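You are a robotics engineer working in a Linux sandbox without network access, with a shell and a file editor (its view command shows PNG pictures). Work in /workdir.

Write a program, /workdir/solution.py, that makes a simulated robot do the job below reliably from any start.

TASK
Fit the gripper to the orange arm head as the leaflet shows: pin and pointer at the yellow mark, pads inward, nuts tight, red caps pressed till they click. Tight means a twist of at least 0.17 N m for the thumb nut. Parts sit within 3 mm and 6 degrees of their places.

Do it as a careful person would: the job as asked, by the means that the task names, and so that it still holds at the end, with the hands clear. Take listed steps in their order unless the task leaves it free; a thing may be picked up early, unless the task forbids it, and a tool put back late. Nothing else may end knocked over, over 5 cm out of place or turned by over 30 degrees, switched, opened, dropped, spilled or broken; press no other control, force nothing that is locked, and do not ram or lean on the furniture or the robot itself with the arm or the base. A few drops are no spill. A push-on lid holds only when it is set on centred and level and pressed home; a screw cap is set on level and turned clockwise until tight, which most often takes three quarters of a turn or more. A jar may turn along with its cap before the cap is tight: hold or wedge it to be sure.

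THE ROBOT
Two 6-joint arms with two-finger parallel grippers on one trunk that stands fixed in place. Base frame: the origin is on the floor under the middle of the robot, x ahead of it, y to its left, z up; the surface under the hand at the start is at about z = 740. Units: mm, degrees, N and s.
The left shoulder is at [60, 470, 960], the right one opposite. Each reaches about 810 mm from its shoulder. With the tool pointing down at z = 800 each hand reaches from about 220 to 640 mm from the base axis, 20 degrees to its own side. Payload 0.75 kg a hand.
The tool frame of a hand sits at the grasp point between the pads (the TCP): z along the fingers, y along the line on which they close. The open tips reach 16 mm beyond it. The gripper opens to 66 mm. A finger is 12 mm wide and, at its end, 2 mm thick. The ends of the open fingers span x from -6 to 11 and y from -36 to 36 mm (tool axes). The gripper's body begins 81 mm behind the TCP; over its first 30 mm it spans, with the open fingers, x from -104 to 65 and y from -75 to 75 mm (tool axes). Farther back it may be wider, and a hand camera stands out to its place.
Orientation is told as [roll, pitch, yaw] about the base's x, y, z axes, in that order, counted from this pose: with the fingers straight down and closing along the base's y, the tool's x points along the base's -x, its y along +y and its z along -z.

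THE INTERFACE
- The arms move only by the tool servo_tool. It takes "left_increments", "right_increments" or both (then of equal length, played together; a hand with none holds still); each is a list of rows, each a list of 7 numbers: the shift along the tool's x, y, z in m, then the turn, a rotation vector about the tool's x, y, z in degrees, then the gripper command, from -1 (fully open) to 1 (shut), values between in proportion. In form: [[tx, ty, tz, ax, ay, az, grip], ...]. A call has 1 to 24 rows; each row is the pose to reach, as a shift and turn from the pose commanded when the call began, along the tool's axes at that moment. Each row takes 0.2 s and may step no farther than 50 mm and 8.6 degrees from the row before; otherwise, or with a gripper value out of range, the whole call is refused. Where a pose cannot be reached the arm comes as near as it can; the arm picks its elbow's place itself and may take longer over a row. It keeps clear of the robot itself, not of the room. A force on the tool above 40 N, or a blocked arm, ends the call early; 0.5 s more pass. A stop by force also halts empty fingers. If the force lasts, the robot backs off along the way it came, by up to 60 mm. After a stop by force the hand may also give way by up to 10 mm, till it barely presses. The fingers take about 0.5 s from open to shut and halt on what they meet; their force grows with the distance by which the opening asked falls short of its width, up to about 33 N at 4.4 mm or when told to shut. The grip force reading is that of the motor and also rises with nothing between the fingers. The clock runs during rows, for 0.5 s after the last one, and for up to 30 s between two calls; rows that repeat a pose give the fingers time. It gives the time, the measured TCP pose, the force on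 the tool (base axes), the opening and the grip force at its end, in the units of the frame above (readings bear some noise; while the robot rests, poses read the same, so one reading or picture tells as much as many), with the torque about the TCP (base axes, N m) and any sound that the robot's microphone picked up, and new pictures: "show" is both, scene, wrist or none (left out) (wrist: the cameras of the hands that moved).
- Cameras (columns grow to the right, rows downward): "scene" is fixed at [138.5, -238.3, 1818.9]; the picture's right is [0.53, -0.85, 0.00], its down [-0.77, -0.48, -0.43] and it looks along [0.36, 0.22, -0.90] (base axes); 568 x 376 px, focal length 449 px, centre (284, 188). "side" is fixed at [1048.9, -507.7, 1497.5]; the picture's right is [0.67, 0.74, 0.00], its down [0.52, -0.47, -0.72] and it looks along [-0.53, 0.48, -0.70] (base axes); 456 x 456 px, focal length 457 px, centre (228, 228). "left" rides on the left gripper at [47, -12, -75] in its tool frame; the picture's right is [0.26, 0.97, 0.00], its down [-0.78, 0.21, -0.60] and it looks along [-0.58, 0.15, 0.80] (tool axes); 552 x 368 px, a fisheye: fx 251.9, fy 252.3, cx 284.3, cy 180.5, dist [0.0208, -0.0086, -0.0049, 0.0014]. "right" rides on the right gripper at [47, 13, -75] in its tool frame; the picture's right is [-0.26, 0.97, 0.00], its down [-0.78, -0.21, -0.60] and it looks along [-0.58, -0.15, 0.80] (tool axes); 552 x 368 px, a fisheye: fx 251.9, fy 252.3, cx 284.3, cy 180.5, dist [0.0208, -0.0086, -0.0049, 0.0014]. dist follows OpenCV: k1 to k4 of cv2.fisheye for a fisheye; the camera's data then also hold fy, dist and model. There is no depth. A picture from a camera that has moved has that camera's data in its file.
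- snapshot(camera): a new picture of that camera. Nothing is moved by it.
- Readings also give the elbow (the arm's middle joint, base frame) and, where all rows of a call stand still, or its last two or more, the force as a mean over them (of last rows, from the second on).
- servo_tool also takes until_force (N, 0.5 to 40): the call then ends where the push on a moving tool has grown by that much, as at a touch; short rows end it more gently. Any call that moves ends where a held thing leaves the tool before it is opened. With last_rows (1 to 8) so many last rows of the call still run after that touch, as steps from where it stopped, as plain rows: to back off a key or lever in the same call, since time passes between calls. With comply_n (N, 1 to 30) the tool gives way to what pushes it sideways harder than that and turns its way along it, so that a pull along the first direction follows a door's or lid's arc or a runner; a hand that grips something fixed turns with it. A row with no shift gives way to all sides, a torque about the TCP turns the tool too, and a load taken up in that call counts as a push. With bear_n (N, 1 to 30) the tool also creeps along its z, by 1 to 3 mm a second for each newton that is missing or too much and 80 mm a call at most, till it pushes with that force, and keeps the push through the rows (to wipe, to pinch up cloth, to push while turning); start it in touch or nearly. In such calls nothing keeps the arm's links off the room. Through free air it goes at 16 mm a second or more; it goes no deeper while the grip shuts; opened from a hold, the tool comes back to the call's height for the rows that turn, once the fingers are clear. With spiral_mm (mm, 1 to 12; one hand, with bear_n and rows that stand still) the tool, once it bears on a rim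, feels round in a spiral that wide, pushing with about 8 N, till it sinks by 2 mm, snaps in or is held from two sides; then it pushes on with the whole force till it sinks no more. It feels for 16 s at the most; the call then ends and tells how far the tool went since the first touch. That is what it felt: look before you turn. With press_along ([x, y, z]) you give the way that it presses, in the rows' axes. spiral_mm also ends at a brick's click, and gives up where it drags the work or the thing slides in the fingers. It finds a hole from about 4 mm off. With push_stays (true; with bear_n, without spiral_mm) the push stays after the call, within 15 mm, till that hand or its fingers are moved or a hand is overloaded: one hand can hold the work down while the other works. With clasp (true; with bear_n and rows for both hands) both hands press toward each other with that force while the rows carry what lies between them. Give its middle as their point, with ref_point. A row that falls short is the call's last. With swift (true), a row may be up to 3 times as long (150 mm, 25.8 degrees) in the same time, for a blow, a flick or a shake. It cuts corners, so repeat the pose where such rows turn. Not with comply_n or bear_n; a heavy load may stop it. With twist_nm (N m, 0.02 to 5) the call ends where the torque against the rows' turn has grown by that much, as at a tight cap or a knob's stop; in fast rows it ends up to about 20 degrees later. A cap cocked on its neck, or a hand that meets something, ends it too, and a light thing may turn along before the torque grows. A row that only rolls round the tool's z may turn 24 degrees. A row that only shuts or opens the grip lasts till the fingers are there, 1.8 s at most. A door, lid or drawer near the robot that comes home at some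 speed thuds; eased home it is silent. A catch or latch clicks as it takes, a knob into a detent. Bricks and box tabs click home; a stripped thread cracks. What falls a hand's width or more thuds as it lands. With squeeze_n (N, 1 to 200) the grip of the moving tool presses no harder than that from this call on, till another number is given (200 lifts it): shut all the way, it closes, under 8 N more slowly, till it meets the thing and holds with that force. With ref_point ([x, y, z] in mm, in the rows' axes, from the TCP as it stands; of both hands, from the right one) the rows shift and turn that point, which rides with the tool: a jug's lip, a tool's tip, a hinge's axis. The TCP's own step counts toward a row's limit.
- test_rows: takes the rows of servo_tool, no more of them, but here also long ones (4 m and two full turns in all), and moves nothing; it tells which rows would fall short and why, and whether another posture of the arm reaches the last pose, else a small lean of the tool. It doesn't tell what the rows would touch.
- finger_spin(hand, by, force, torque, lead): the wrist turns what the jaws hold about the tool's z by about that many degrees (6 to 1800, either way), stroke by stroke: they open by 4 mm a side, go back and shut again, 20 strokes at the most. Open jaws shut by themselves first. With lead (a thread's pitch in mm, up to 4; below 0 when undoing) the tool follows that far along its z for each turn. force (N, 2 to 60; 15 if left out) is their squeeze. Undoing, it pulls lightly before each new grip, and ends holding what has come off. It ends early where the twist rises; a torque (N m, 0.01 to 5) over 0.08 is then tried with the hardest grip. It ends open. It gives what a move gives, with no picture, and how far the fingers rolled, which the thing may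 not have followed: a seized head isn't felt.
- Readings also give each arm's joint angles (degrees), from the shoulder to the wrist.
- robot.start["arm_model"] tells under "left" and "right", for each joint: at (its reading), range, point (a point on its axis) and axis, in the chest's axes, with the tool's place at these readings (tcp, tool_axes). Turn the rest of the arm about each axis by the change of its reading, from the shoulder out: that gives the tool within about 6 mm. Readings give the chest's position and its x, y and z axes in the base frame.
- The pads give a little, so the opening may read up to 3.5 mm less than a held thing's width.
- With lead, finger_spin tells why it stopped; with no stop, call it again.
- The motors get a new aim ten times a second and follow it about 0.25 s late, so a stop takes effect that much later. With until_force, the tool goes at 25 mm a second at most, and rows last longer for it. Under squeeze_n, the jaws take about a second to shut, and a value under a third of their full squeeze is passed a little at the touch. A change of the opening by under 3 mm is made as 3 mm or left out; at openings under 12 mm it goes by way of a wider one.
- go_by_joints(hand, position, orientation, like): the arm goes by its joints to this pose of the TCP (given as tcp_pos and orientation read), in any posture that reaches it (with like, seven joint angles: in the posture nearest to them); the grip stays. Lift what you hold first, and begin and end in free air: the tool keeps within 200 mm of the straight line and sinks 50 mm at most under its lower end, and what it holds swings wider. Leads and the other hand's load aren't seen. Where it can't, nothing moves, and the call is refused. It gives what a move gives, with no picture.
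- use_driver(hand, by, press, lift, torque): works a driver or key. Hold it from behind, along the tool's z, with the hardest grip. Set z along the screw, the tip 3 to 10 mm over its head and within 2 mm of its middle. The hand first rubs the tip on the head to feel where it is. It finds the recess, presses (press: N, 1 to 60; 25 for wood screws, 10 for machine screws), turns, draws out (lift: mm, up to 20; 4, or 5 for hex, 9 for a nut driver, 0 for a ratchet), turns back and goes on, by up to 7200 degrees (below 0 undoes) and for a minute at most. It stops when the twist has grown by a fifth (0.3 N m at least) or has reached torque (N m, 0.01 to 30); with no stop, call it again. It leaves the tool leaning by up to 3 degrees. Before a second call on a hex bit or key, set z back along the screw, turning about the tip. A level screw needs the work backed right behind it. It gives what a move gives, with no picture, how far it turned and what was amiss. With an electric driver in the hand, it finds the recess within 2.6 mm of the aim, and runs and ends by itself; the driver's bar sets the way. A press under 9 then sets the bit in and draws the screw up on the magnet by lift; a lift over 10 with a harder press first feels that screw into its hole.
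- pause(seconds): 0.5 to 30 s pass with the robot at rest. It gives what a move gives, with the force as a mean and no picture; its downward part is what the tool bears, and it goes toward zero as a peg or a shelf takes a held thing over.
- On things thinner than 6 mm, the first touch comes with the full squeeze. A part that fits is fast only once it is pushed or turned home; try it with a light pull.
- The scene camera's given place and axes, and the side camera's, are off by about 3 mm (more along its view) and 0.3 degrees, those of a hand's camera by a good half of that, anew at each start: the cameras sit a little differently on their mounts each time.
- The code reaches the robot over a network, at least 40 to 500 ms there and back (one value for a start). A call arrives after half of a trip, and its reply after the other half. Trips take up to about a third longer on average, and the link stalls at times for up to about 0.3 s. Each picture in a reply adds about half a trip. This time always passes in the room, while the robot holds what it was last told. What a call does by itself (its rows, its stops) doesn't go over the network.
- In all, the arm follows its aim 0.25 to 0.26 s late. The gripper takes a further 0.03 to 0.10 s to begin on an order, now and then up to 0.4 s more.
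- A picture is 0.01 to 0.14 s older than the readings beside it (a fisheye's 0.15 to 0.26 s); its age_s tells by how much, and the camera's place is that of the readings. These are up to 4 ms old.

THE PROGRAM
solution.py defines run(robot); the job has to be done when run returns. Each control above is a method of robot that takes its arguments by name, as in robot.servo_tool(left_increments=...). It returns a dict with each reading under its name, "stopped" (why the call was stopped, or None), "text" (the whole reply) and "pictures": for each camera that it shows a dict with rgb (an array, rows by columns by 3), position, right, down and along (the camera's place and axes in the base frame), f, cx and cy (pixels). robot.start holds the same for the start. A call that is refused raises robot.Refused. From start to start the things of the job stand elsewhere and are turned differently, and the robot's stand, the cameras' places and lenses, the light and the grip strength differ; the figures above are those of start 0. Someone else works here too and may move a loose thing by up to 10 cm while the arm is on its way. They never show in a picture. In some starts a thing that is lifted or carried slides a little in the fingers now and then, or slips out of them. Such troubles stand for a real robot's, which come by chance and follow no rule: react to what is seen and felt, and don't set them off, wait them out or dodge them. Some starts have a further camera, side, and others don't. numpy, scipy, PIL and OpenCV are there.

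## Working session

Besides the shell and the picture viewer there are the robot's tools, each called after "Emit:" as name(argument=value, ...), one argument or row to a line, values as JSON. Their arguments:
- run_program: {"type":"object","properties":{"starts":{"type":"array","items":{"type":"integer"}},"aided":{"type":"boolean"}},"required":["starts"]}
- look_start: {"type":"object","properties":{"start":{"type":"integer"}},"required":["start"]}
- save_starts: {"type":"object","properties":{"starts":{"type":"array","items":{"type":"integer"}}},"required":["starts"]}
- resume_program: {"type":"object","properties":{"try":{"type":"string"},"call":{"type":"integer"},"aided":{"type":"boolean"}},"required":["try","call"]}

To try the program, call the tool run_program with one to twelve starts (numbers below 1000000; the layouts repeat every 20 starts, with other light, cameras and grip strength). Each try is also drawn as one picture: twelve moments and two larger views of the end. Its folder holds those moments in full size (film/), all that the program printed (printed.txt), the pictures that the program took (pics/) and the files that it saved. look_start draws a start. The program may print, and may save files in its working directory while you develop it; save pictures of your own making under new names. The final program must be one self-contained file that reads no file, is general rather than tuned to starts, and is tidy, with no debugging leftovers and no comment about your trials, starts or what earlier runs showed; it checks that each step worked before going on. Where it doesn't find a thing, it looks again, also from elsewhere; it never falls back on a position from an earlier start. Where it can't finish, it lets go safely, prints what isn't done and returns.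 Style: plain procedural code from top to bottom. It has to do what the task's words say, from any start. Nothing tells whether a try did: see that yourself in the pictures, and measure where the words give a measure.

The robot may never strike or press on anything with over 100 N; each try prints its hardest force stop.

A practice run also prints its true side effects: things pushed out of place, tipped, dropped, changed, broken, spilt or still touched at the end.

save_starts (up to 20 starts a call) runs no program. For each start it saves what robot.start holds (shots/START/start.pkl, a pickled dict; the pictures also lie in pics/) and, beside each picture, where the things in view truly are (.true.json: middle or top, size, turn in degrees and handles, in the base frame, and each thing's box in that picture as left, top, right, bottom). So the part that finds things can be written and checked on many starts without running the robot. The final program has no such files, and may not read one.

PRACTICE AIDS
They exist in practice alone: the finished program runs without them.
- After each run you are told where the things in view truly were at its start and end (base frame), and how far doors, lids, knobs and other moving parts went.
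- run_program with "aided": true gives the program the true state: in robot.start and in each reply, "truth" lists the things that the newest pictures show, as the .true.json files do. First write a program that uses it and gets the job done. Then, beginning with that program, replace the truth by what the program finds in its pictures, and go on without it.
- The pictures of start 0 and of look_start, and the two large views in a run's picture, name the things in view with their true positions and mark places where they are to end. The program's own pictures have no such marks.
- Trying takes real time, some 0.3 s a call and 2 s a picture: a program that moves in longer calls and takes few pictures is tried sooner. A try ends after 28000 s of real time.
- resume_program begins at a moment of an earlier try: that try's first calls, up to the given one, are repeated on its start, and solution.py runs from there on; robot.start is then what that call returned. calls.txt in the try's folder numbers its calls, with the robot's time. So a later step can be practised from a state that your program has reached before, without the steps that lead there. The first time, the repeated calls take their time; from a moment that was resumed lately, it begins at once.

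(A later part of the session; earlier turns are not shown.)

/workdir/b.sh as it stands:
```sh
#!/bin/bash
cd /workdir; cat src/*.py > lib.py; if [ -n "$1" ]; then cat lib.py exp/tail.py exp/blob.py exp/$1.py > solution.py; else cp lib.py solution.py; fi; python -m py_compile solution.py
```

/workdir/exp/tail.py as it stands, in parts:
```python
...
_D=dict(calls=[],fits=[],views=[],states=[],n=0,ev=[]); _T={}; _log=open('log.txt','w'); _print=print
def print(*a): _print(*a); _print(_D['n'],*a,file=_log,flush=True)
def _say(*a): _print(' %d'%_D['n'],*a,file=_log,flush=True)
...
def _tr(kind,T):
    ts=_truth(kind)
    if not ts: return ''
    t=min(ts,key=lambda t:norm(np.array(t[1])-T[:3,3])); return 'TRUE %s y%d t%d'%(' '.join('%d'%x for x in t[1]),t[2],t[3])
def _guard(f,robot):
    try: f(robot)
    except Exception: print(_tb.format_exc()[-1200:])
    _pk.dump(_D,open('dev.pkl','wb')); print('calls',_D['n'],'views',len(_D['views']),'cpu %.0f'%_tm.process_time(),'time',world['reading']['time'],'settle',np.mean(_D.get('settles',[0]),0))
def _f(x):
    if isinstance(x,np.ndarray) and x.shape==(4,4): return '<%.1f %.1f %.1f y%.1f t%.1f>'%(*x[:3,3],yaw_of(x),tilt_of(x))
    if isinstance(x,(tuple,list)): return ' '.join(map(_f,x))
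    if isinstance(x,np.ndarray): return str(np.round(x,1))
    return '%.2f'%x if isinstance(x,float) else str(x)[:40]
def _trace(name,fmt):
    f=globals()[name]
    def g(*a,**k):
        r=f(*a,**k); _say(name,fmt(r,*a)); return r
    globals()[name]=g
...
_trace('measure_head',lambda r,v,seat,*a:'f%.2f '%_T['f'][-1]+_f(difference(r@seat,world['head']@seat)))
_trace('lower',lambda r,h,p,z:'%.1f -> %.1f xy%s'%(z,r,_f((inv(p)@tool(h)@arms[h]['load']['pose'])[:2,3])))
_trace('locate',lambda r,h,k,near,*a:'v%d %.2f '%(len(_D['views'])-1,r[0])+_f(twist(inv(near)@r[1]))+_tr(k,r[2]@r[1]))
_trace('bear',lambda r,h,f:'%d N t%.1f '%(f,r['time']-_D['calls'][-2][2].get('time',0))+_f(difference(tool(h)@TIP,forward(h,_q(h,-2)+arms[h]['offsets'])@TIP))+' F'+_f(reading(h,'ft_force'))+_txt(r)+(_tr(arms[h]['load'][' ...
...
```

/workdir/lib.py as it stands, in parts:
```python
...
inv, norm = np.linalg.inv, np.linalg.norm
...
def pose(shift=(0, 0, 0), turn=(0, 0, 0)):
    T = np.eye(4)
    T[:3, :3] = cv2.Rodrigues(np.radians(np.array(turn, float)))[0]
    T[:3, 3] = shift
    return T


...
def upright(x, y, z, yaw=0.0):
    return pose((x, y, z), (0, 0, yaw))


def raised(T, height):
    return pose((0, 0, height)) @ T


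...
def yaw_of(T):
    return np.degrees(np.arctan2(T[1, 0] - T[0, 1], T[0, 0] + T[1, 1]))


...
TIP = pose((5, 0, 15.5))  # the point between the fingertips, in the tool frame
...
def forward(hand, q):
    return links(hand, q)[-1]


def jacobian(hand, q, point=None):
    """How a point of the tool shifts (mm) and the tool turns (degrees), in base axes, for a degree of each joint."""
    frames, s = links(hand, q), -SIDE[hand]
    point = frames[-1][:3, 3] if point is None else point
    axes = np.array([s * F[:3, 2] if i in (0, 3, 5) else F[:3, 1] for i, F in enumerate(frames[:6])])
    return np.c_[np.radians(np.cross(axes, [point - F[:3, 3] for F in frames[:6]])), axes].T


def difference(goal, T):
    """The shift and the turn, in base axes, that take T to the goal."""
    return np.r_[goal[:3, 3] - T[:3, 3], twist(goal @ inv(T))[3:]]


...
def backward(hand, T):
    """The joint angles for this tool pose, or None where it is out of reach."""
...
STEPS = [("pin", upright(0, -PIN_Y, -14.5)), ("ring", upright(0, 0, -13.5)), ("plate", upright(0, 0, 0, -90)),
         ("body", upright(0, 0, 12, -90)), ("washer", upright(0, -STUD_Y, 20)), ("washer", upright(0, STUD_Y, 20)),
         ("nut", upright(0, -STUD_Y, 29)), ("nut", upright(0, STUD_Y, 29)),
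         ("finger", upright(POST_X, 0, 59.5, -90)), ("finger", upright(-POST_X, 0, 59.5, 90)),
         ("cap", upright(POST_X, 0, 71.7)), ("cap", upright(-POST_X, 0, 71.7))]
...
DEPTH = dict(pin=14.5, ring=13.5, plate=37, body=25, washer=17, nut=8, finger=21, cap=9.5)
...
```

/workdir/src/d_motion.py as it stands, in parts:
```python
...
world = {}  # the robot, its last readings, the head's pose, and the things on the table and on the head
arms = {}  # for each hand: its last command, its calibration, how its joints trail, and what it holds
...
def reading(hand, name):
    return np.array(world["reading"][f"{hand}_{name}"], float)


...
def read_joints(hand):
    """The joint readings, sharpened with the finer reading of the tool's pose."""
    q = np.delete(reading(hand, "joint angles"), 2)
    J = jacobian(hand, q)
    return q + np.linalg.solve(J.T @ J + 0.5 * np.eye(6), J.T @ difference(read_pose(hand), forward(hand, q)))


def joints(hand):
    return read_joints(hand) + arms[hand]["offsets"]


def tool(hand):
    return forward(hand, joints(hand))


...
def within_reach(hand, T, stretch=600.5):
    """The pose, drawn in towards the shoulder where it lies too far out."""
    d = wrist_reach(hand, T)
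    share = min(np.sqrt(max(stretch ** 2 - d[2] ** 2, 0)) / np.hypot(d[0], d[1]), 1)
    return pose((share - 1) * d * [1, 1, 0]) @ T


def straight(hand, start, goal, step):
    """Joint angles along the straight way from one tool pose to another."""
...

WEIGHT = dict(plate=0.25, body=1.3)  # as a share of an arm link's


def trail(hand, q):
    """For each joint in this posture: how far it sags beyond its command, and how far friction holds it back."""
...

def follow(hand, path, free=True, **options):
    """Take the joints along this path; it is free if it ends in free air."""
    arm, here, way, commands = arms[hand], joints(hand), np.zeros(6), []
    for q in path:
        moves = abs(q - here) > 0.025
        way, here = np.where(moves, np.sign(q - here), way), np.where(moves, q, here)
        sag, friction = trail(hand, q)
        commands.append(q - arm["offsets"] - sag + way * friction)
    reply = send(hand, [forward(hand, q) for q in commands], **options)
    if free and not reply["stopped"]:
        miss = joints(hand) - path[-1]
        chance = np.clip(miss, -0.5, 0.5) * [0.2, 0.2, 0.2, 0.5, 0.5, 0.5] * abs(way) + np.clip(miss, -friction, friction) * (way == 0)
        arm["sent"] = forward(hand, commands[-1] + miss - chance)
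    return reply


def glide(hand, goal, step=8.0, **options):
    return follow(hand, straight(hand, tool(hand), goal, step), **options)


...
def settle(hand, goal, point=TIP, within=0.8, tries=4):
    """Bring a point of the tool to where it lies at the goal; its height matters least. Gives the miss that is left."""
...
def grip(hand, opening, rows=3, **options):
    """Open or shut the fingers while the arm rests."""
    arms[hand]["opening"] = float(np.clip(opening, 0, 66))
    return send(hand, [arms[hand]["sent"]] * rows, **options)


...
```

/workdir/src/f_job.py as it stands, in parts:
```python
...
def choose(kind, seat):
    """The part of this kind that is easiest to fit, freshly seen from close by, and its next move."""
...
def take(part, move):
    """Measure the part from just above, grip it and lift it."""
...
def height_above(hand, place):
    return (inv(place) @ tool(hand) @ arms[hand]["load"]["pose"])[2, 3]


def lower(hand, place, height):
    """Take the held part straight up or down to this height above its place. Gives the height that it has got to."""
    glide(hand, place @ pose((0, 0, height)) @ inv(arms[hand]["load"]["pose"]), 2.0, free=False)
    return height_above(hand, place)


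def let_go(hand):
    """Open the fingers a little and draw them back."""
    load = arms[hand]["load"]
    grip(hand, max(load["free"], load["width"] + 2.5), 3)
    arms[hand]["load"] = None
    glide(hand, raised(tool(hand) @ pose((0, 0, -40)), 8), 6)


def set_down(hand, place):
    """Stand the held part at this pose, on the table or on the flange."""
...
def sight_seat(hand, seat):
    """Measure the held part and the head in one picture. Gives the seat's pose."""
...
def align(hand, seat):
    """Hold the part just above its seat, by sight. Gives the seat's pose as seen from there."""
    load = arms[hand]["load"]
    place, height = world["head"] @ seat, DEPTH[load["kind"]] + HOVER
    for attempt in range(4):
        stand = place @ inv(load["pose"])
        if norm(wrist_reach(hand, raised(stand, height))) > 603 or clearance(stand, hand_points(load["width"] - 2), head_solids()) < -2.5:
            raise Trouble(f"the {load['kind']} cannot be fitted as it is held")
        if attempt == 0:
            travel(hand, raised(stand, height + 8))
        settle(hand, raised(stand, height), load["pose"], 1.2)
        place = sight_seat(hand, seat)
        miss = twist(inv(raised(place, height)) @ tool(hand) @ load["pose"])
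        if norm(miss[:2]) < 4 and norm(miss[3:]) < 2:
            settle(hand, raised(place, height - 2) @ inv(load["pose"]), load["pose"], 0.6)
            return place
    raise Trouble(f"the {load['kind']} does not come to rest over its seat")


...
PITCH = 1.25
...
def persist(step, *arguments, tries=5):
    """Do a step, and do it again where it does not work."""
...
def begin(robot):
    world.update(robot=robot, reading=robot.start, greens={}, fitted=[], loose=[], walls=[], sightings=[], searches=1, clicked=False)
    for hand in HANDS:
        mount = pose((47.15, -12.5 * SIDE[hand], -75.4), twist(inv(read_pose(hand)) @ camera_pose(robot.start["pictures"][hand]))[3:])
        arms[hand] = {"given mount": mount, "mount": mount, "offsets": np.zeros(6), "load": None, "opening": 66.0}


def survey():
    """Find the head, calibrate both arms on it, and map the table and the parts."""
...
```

```bash
cd /workdir && python - <<'EOF'
import re
p='src/d_motion.py'; s=open(p).read()
s=s.replace('''def follow(hand, path, free=True, **options):
    """Take the joints along this path; it is free if it ends in free air."""
    arm, here, way, commands = arms[hand], joints(hand), np.zeros(6), []
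    for q in path:
        moves = abs(q - here) > 0.025
        way, here = np.where(moves, np.sign(q - here), way), np.where(moves, q, here)
        sag, friction = trail(hand, q)
        commands.append(q - arm["offsets"] - sag + way * friction)
''','''def follow(hand, path, free=True, push=0.0, **options):
    """Take the joints along this path, which is free if it ends in free air. A downward push (N) builds up on the way."""
    arm, here, way, commands = arms[hand], joints(hand), np.zeros(6), []
    for q, force in zip(path, np.linspace(0, push, len(path) + 1)[1:]):
        moves = abs(q - here) > 0.025
        way, here = np.where(moves, np.sign(q - here), way), np.where(moves, q, here)
        sag, friction = trail(hand, q)
        torques = -force * np.degrees(jacobian(hand, q, (forward(hand, q) @ TIP)[:3, 3])[2]) / 1000
        commands.append(q - arm["offsets"] - sag + way * friction + torques / STIFFNESS)
''')
s=s.replace('''WEIGHT = dict(plate=0.25, body=1.3)  # as a share of an arm link's
''','''WEIGHT = dict(plate=0.25, body=1.3)  # as a share of an arm link's
STIFFNESS = np.array([2.4, 3.5, 2.4, 0.5, 0.5, 0.5])  # N m for a degree
''')
open(p,'w').write(s)
p='src/f_job.py'; s=open(p).read()
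a=s.index('def lower('); b=s.index('def let_go(')
s=s[:a]+'''def lower(hand, place, height, free=False, push=0.0):
    """Take the held part to this height above its place. Gives the height that it has got to.

    The arm only moves up or down. The wrist, which has the least friction, makes up for what the part is off to the side.
    """
    start, level = tool(hand), [0, 1, 5]
    held = start @ arms[hand]["load"]["pose"]
    miss, J = difference(raised(place, height), held), jacobian(hand, joints(hand), held[:3, 3])[:, 3:]
    trim = np.linalg.solve(J[level].T @ J[level] + 0.4 * np.eye(3), J[level].T @ miss[level])
    path = straight(hand, start, raised(start, miss[2] - J[2] @ trim), 2.0)
    follow(hand, [q + np.r_[0, 0, 0, trim] for q in path + path[-1:] * int(push / 3)], free, push)
    return height_above(hand, place)


'''+s[b:]
s=s.replace('''            settle(hand, raised(place, height - 2) @ inv(load["pose"]), load["pose"], 0.6)
''','''            settle(hand, raised(place, height - 1) @ inv(load["pose"]), load["pose"], 1.3, 2)
''')
open(p,'w').write(s)
EOF
cat > exp/t11.py <<'EOF'

# ---- tolerance experiment
def _xy(hand,place): return (inv(place)@tool(hand)@arms[hand]['load']['pose'])[:3,3]
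_lower=lower
def _peck(hand,place,off,nut=False):
    load=arms[hand]['load']; depth=DEPTH[load['kind']]; aim=pose((*off,0))@place; out=[]
    for h in (5.5,4,3,2):
        now=height_above(hand,place)
        _lower(hand,aim,depth+h if h>5 else min(depth+h,max(now-0.4,depth+1)),True); out.append((tool(hand)@load['pose']-aim)[:2,3])
    z0=height_above(hand,place)
    z=_lower(hand,aim,depth-5); e=(tool(hand)@load['pose']-place)[:2,3]
    z2=z
    if z>depth-3 and not nut: z2=_lower(hand,aim,depth-5,False,2)
    e2=(tool(hand)@load['pose']-place)[:2,3]
    txt='PECK %s off %s trims %s z0 %.1f z %.1f %.1f xy %s %s'%(load['kind'],np.round(off,1),np.round(norm(out,axis=1),2),z0-depth,z-depth,z2-depth,e.round(1),e2.round(1))
    if nut:
        here=tool(hand)@load['pose']; axis=upright(*here[:2,3],place[2,3],yaw_of(place))
        T=tool(hand); A=pose(axis[:3,3]); poses=[A@pose((0,0,-a*PITCH/360-1),(0,0,-a))@inv(A)@T for a in range(8,41,8)]
        follow(hand,[backward(hand,within_reach(hand,T,603)) for T in poses],False,3)
        z3=height_above(hand,place); e3=(tool(hand)@load['pose']-place)[:2,3]; t1=_tr('nut',place)
        glide(hand,raised(tool(hand),5),2,free=False); z4=height_above(hand,place); t2=_tr('nut',place)
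        txt+=' turned z %.1f xy %s pulled z %.1f | %s | %s'%(z3-depth,e3.round(1),z4-depth,t1,t2)
        if z4<z3+2.5: glide(hand,raised(tool(hand),-1),2,free=False)
        T=tool(hand); poses=[A@pose((0,0,0),(0,0,a))@inv(A)@T for a in range(8,57,8)]
        follow(hand,[backward(hand,within_reach(hand,T,603)) for T in poses],False)
        glide(hand,raised(tool(hand),6),2,free=False); txt+=' undone z %.1f'%(height_above(hand,place)-depth)
    _say(txt); return z2<depth-3
def _get(kind,seat):
    world["detours"]=0
    while True:
        part, move = choose(kind, seat)
        hand, place = move["hand"], move["end"] @ inv(move["grasp"]["tool"])
        take(part, move)
        if move["spot"] is None: return hand,inv(world['head'])@place
        set_down(hand, place); world["detours"] += 1
def _test(kind,seat):
    hand,seat=_get(kind,seat); place=align(hand,seat)
    d=(tool(hand)@arms[hand]['mount']-place)[:2,3]; u=-d/norm(d); v=np.array([-u[1],u[0]]); _say('DIR',u.round(2),'lean',arms[hand]['load']['lean'],hand)
    offs=[(0,0),(1,0),(-1,0),(0,1),(0,-1),(1.8,0),(-1.8,0),(0,1.8),(0,-1.8)] if kind!='nut' else [(3,0),(0,2.2),(-1.5,0),(0,-1),(0,0)]
    for a,b in offs:
        _peck(hand,place,a*u+b*v,kind=='nut')
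        if kind=='nut' and height_above(hand,place)<DEPTH[kind]+2: _say('STUCK'); break
        _lower(hand,tool(hand)@arms[hand]['load']['pose'],DEPTH[kind]+6-height_above(hand,place))
        if kind=='nut': place=align(hand,seat) if False else place; settle(hand,raised(place,14)@inv(arms[hand]['load']['pose']),arms[hand]['load']['pose'],1.3,3)
    p2=sight_seat(hand,seat); _say('SEAT again',(p2-place)[:3,3].round(1))
    if kind!='nut':
        for a,b in offs:
            if _peck(hand,p2,a*u+b*v): break
            _lower(hand,tool(hand)@arms[hand]['load']['pose'],DEPTH[kind]+6-height_above(hand,place))
    if kind=='pin':
        here=tool(hand)@arms[hand]['load']['pose']; aim=upright(*here[:2,3],place[2,3],yaw_of(here))
        _lower(hand,aim,-2); q=joints(hand); 
        for f in (0,4,8,12,16,20,12,4,0):
            follow(hand,[q],False,f); grip(hand,0,3)
            _say('PUSH',f,'F',reading(hand,'ft_force'),'M',reading(hand,'torque'),'dq',(joints(hand)-q).round(2),'z %.1f'%height_above(hand,place))
            _D.setdefault('push',[]).append((hand,f,backward(hand,arms[hand]['sent']),read_joints(hand),reading(hand,'ft_force'),reading(hand,'torque'),joints(hand)))
    let_go(hand)
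def _exp(robot):
    begin(robot); survey()
    for i in (0,4,7):
        kind,seat=STEPS[i]
        try: persist(_test,kind,seat,tries=2)
        except Trouble as t: print('FAILED',kind,t)
def run(robot): _guard(_exp,robot)
EOF
python - <<'EOF'
s=open('/workdir/exp/tail.py').read()
import re
s=s.replace("_trace('lower',lambda r,h,p,z:'%.1f -> %.1f xy%s'%(z,r,_f((inv(p)@tool(h)@arms[h]['load']['pose'])[:2,3])))\n","_lw=lower\n_trace('lower',lambda r,h,p,z,*a:'%.1f -> %.1f xy%s'%(z,r,_f((inv(p)@tool(h)@arms[h]['load']['pose'])[:2,3])))\n")
open('/workdir/exp/tail.py','w').write(s)
s=open('/workdir/exp/t11.py').read().replace('_lower=lower','_lower=_lw'); open('/workdir/exp/t11.py','w').write(s)
EOF
wc -c exp/blob.py; echo "" > exp/blob.py; ./b.sh t11
```

```text
1628058 exp/blob.py
```

Emit:
run_program(
  starts=[60,61,62,63,64,65,67,73],
  aided=true,
)

```text
start 60: the program ran to its end; ended at 532 s after 353 calls; force stops 0; side effects: none; picture: runs/021_start60/film.png
truly, at the start (base frame, mm): centring ring middle [383.0, 213.0, 752.0], turned -4.0 degrees; index pin middle [349.0, 80.0, 752.0], turned 15.0 degrees; adaptor plate middle [497.0, 274.0, 746.0], turned 117.0 degrees; gripper body middle [695.0, 284.0, 774.0], turned 88.0 degrees; thick washer middle [403.0, -392.0, 744.0], turned 147.0 degrees; gripper finger middle [316.0, -68.0, 767.0], turned 42.0 degrees; thick washer middle [476.0, -186.0, 744.0], turned 58.0 degrees; gripper finger middle [657.0, -334.0, 767.0], turned 176.0 degrees; thumb nut middle [532.0, -152.0, 752.0], turned 5.0 degrees; lock cap middle [569.0, -275.0, 748.0], turned 131.0 degrees; thumb nut middle [484.0, -257.0, 752.0], turned -85.0 degrees; lock cap middle [461.0, -388.0, 748.0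], turned -167.0 degrees
truly, at the end (base frame, mm): centring ring middle [383.0, 213.0, 752.0], turned -4.0 degrees; index pin middle [498.0, -22.0, 846.0], turned 45.0 degrees; adaptor plate middle [497.0, 274.0, 746.0], turned 117.0 degrees; gripper body middle [695.0, 284.0, 774.0], turned 88.0 degrees; thick washer middle [403.0, -392.0, 744.0], turned 147.0 degrees; gripper finger middle [316.0, -68.0, 767.0], turned 42.0 degrees; thick washer middle [490.0, -40.0, 844.0], turned 106.0 degrees; gripper finger middle [657.0, -334.0, 767.0], turned 176.0 degrees; thumb nut middle [490.0, 80.0, 888.0], turned -31.0 degrees; lock cap middle [569.0, -275.0, 748.0], turned 131.0 degrees; thumb nut middle [484.0, -257.0, 752.0], turned -85.0 degrees; lock cap middle [461.0, -388.0, 748.0], turned -167.0 degrees
calls 353 views 32 cpu 74 time 531.6 settle [1.5  0.97]

start 61: the program ran to its end; ended at 520 s after 366 calls; force stops 0; side effects: none; picture: runs/021_start61/film.png
truly, at the start (base frame, mm): centring ring middle [350.0, 70.0, 752.0], turned -65.0 degrees; index pin middle [349.0, 145.0, 752.0], turned 88.0 degrees; adaptor plate middle [464.0, 229.0, 746.0], turned 165.0 degrees; gripper body middle [656.0, 268.0, 774.0], turned 23.0 degrees; thick washer middle [341.0, -36.0, 744.0], turned -48.0 degrees; gripper finger middle [597.0, -291.0, 767.0], turned 18.0 degrees; thick washer middle [594.0, -227.0, 744.0], turned -67.0 degrees; gripper finger middle [317.0, -126.0, 767.0], turned -129.0 degrees; thumb nut middle [442.0, -161.0, 752.0], turned -10.0 degrees; lock cap middle [676.0, -173.0, 748.0], turned -147.0 degrees; thumb nut middle [533.0, -182.0, 752.0], turned -175.0 degrees; lock cap middle [426.0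, -227.0, 748.0], turned -124.0 degrees
truly, at the end (base frame, mm): centring ring middle [350.0, 70.0, 752.0], turned -65.0 degrees; index pin middle [490.0, -15.0, 838.0], turned 34.0 degrees; adaptor plate middle [464.0, 229.0, 746.0], turned 165.0 degrees; gripper body middle [656.0, 268.0, 774.0], turned 23.0 degrees; thick washer middle [341.0, -36.0, 744.0], turned -48.0 degrees; gripper finger middle [597.0, -291.0, 767.0], turned 18.0 degrees; thick washer middle [490.0, -40.0, 844.0], turned -54.0 degrees; gripper finger middle [317.0, -126.0, 767.0], turned -129.0 degrees; thumb nut middle [490.0, 80.0, 888.0], turned -136.0 degrees; lock cap middle [676.0, -173.0, 748.0], turned -147.0 degrees; thumb nut middle [491.0, 80.0, 912.0], turned -152.0 degrees; lock cap middle [426.0, -227.0, 748.0], turned -124.0 degrees; leaflet middle [824.0, -233.0, 873.0], turned -95.0 degrees
Trying again: the nut is not between the fingers
calls 366 views 40 cpu 85 time 519.7 settle [1.76 1.66]

start 62: the program ran to its end; ended at 559 s after 340 calls; force stops 0; side effects: none; picture: runs/021_start62/film.png
truly, at the start (base frame, mm): centring ring middle [377.0, 360.0, 752.0], turned -46.0 degrees; index pin middle [380.0, 186.0, 752.0], turned -113.0 degrees; adaptor plate middle [524.0, 230.0, 746.0], turned -147.0 degrees; gripper body middle [730.0, 330.0, 774.0], turned 173.0 degrees; thick washer middle [325.0, 80.0, 744.0], turned 124.0 degrees; gripper finger middle [645.0, -229.0, 767.0], turned -109.0 degrees; thick washer middle [303.0, -219.0, 744.0], turned 72.0 degrees; gripper finger middle [426.0, -150.0, 767.0], turned 129.0 degrees; thumb nut middle [550.0, -155.0, 752.0], turned -77.0 degrees; lock cap middle [479.0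, -116.0, 748.0], turned 111.0 degrees; thumb nut middle [345.0, -354.0, 752.0], turned -54.0 degrees; lock cap middle [606.0, -154.0, 748.0], turned -136.0 degrees
truly, at the end (base frame, mm): centring ring middle [377.0, 360.0, 752.0], turned -46.0 degrees; index pin middle [490.0, -15.0, 838.0], turned -22.0 degrees; adaptor plate middle [524.0, 230.0, 746.0], turned -147.0 degrees; gripper body middle [730.0, 330.0, 774.0], turned 173.0 degrees; thick washer middle [490.0, -40.0, 844.0], turned 128.0 degrees; gripper finger middle [645.0, -229.0, 767.0], turned -109.0 degrees; thick washer middle [303.0, -219.0, 744.0], turned 72.0 degrees; gripper finger middle [426.0, -150.0, 767.0], turned 129.0 degrees; thumb nut middle [492.0, 54.0, 853.0], turned -108.0 degrees; lock cap middle [479.0, -116.0, 748.0], turned 111.0 degrees; thumb nut middle [345.0, -354.0, 752.0], turned -54.0 degrees; lock cap middle [606.0, -154.0, 748.0], turned -136.0 degrees
calls 340 views 32 cpu 74 time 558.8 settle [1.5  0.98]

start 63: the program ran to its end; ended at 592 s after 337 calls; force stops 0; side effects: none; picture: runs/021_start63/film.png
truly, at the start (base frame, mm): centring ring middle [367.0, -91.0, 752.0], turned -111.0 degrees; index pin middle [278.0, 244.0, 752.0], turned 72.0 degrees; adaptor plate middle [366.0, 294.0, 746.0], turned 100.0 degrees; gripper body middle [555.0, 299.0, 774.0], turned 53.0 degrees; thick washer middle [289.0, 78.0, 744.0], turned 173.0 degrees; gripper finger middle [465.0, -229.0, 767.0], turned 150.0 degrees; thick washer middle [245.0, -17.0, 744.0], turned -164.0 degrees; gripper finger middle [578.0, -79.0, 767.0], turned 133.0 degrees; thumb nut middle [455.0, -90.0, 752.0], turned -89.0 degrees; lock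 cap middle [596.0, -151.0, 748.0], turned -133.0 degrees; thumb nut middle [329.0, -236.0, 752.0], turned -110.0 degrees; lock cap middle [533.0, -277.0, 748.0], turned 77.0 degrees
truly, at the end (base frame, mm): centring ring middle [367.0, -91.0, 752.0], turned -111.0 degrees; index pin middle [440.0, 35.0, 838.0], turned 150.0 degrees; adaptor plate middle [366.0, 294.0, 746.0], turned 100.0 degrees; gripper body middle [555.0, 299.0, 774.0], turned 53.0 degrees; thick washer middle [440.0, 11.0, 844.0], turned 119.0 degrees; gripper finger middle [465.0, -229.0, 767.0], turned 150.0 degrees; thick washer middle [245.0, -17.0, 744.0], turned -164.0 degrees; gripper finger middle [578.0, -79.0, 767.0], turned 133.0 degrees; thumb nut middle [455.0, -90.0, 752.0], turned -89.0 degrees; lock cap middle [596.0, -151.0, 748.0], turned -133.0 degrees; thumb nut middle [622.0, 194.0, 752.0], turned -142.0 degrees; lock cap middle [533.0, -277.0, 748.0], turned 77.0 degrees
calls 337 views 32 cpu 66 time 591.9 settle [1.25 0.87]

start 64: the program ran to its end; ended at 504 s after 346 calls; force stops 0; side effects: none; picture: runs/021_start64/film.png
truly, at the start (base frame, mm): centring ring middle [453.0, 259.0, 752.0], turned 70.0 degrees; index pin middle [411.0, 215.0, 752.0], turned 142.0 degrees; adaptor plate middle [412.0, 416.0, 746.0], turned 1.0 degrees; gripper body middle [627.0, 242.0, 774.0], turned 86.0 degrees; thick washer middle [288.0, 137.0, 744.0], turned -47.0 degrees; gripper finger middle [631.0, -359.0, 767.0], turned 101.0 degrees; thick washer middle [346.0, -79.0, 744.0], turned 104.0 degrees; gripper finger middle [482.0, -236.0, 767.0], turned -176.0 degrees; thumb nut middle [555.0, -124.0, 752.0], turned -34.0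 degrees; lock cap middle [622.0, -163.0, 748.0], turned -42.0 degrees; thumb nut middle [600.0, -211.0, 752.0], turned -39.0 degrees; lock cap middle [509.0, -301.0, 748.0], turned 121.0 degrees
truly, at the end (base frame, mm): centring ring middle [453.0, 259.0, 752.0], turned 70.0 degrees; index pin middle [490.0, -15.0, 838.0], turned 36.0 degrees; adaptor plate middle [412.0, 416.0, 746.0], turned 1.0 degrees; gripper body middle [627.0, 242.0, 774.0], turned 86.0 degrees; thick washer middle [288.0, 137.0, 744.0], turned -47.0 degrees; gripper finger middle [631.0, -359.0, 767.0], turned 101.0 degrees; thick washer middle [490.0, -40.0, 844.0], turned 127.0 degrees; gripper finger middle [482.0, -236.0, 767.0], turned -176.0 degrees; thumb nut middle [555.0, -124.0, 752.0], turned -34.0 degrees; lock cap middle [622.0, -163.0, 748.0], turned -42.0 degrees; thumb nut middle [490.0, 80.0, 888.0], turned 59.0 degrees; lock cap middle [509.0, -301.0, 748.0], turned 121.0 degrees
calls 346 views 32 cpu 72 time 503.6 settle [1.45 1.02]

start 65: the program ran to its end; ended at 521 s after 338 calls; force stops 0; side effects: none; picture: runs/021_start65/film.png
truly, at the start (base frame, mm): centring ring middle [315.0, 367.0, 752.0], turned 114.0 degrees; index pin middle [257.0, 107.0, 752.0], turned 90.0 degrees; adaptor plate middle [485.0, 360.0, 746.0], turned -78.0 degrees; gripper body middle [696.0, 226.0, 774.0], turned 107.0 degrees; thick washer middle [295.0, -47.0, 744.0], turned -173.0 degrees; gripper finger middle [413.0, -146.0, 767.0], turned -11.0 degrees; thick washer middle [342.0, -161.0, 744.0], turned -170.0 degrees; gripper finger middle [281.0, -107.0, 767.0], turned 148.0 degrees; thumb nut middle [292.0, 52.0, 752.0], turned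 19.0 degrees; lock cap middle [493.0, -87.0, 748.0], turned -23.0 degrees; thumb nut middle [383.0, -234.0, 752.0], turned -101.0 degrees; lock cap middle [482.0, -149.0, 748.0], turned 173.0 degrees
truly, at the end (base frame, mm): centring ring middle [315.0, 367.0, 752.0], turned 114.0 degrees; index pin middle [440.0, 35.0, 838.0], turned 134.0 degrees; adaptor plate middle [485.0, 360.0, 746.0], turned -78.0 degrees; gripper body middle [696.0, 226.0, 774.0], turned 107.0 degrees; thick washer middle [440.0, 10.0, 844.0], turned -149.0 degrees; gripper finger middle [413.0, -146.0, 767.0], turned -11.0 degrees; thick washer middle [342.0, -161.0, 744.0], turned -170.0 degrees; gripper finger middle [281.0, -107.0, 767.0], turned 148.0 degrees; thumb nut middle [440.0, 130.0, 888.0], turned 80.0 degrees; lock cap middle [493.0, -87.0, 748.0], turned -23.0 degrees; thumb nut middle [383.0, -234.0, 752.0], turned -101.0 degrees; lock cap middle [482.0, -149.0, 748.0], turned 173.0 degrees; leaflet middle [722.0, -199.0, 873.0], turned -104.0 degrees
calls 338 views 32 cpu 71 time 520.5 settle [1.45 0.91]

start 67: the program ran to its end; ended at 766 s after 410 calls; force stops 2, the hardest at 45 N; side effects: none; picture: runs/021_start67/film.png
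truly, at the start (base frame, mm): centring ring middle [329.0, 116.0, 752.0], turned -101.0 degrees; index pin middle [329.0, 250.0, 752.0], turned -56.0 degrees; adaptor plate middle [420.0, 207.0, 746.0], turned -86.0 degrees; gripper body middle [571.0, 252.0, 774.0], turned -63.0 degrees; thick washer middle [570.0, -177.0, 744.0], turned 66.0 degrees; gripper finger middle [348.0, -308.0, 767.0], turned -2.0 degrees; thick washer middle [388.0, -395.0, 744.0], turned -7.0 degrees; gripper finger middle [407.0, -178.0, 767.0], turned -100.0 degrees; thumb nut middle [472.0, -227.0, 752.0], turned 55.0 degrees; lock cap middle [519.0, -213.0, 748.0], turned -10.0 degrees; thumb nut middle [473.0, -447.0, 752.0], turned -179.0 degrees; lock cap middle [573.0, -346.0, 748.0], turned -166.0 degrees
truly, at the end (base frame, mm): centring ring middle [329.0, 116.0, 752.0], turned -101.0 degrees; index pin middle [506.0, -76.0, 846.0], turned 49.0 degrees; adaptor plate middle [420.0, 207.0, 746.0], turned -86.0 degrees; gripper body middle [571.0, 252.0, 774.0], turned -63.0 degrees; thick washer middle [490.0, -90.0, 844.0], turned 91.0 degrees; gripper finger middle [348.0, -308.0, 767.0], turned -2.0 degrees; thick washer middle [388.0, -395.0, 744.0], turned -7.0 degrees; gripper finger middle [407.0, -178.0, 767.0], turned -100.0 degrees; thumb nut middle [490.0, 30.0, 888.0], turned -41.0 degrees; lock cap middle [519.0, -213.0, 748.0], turned -10.0 degrees; thumb nut middle [490.0, 27.0, 912.0], turned 176.0 degrees; lock cap middle [573.0, -346.0, 748.0], turned -166.0 degrees
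Trying again: the nut is not between the fingers
calls 410 views 37 cpu 74 time 766.0 settle [1.78 1.71]

start 73: the program ran to its end; ended at 484 s after 356 calls; force stops 0; side effects: none; picture: runs/021_start73/film.png
truly, at the start (base frame, mm): centring ring middle [394.0, -70.0, 752.0], turned -128.0 degrees; index pin middle [349.0, 59.0, 752.0], turned -78.0 degrees; adaptor plate middle [442.0, 193.0, 746.0], turned 97.0 degrees; gripper body middle [632.0, 242.0, 774.0], turned 31.0 degrees; thick washer middle [717.0, -223.0, 744.0], turned 172.0 degrees; gripper finger middle [373.0, -320.0, 767.0], turned -33.0 degrees; thick washer middle [415.0, -204.0, 744.0], turned -172.0 degrees; gripper finger middle [564.0, -197.0, 767.0], turned -141.0 degrees; thumb nut middle [469.0, -200.0, 752.0], turned 77.0 degrees; lock cap middle [549.0, -253.0, 748.0], turned 2.0 degrees; thumb nut middle [526.0, -316.0, 752.0], turned 126.0 degrees; lock cap middle [692.0, -283.0, 748.0], turned 37.0 degrees
truly, at the end (base frame, mm): centring ring middle [394.0, -70.0, 752.0], turned -128.0 degrees; index pin middle [540.0, -65.0, 838.0], turned 159.0 degrees; adaptor plate middle [442.0, 193.0, 746.0], turned 97.0 degrees; gripper body middle [632.0, 242.0, 774.0], turned 31.0 degrees; thick washer middle [717.0, -223.0, 744.0], turned 172.0 degrees; gripper finger middle [373.0, -320.0, 767.0], turned -33.0 degrees; thick washer middle [540.0, -90.0, 844.0], turned 145.0 degrees; gripper finger middle [564.0, -197.0, 767.0], turned -141.0 degrees; thumb nut middle [540.0, 30.0, 888.0], turned 30.0 degrees; lock cap middle [549.0, -253.0, 748.0], turned 2.0 degrees; thumb nut middle [526.0, -316.0, 752.0], turned 126.0 degrees;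 lock cap middle [692.0, -283.0, 748.0], turned 37.0 degrees
calls 356 views 33 cpu 78 time 484.2 settle [1.57 0.93]
```

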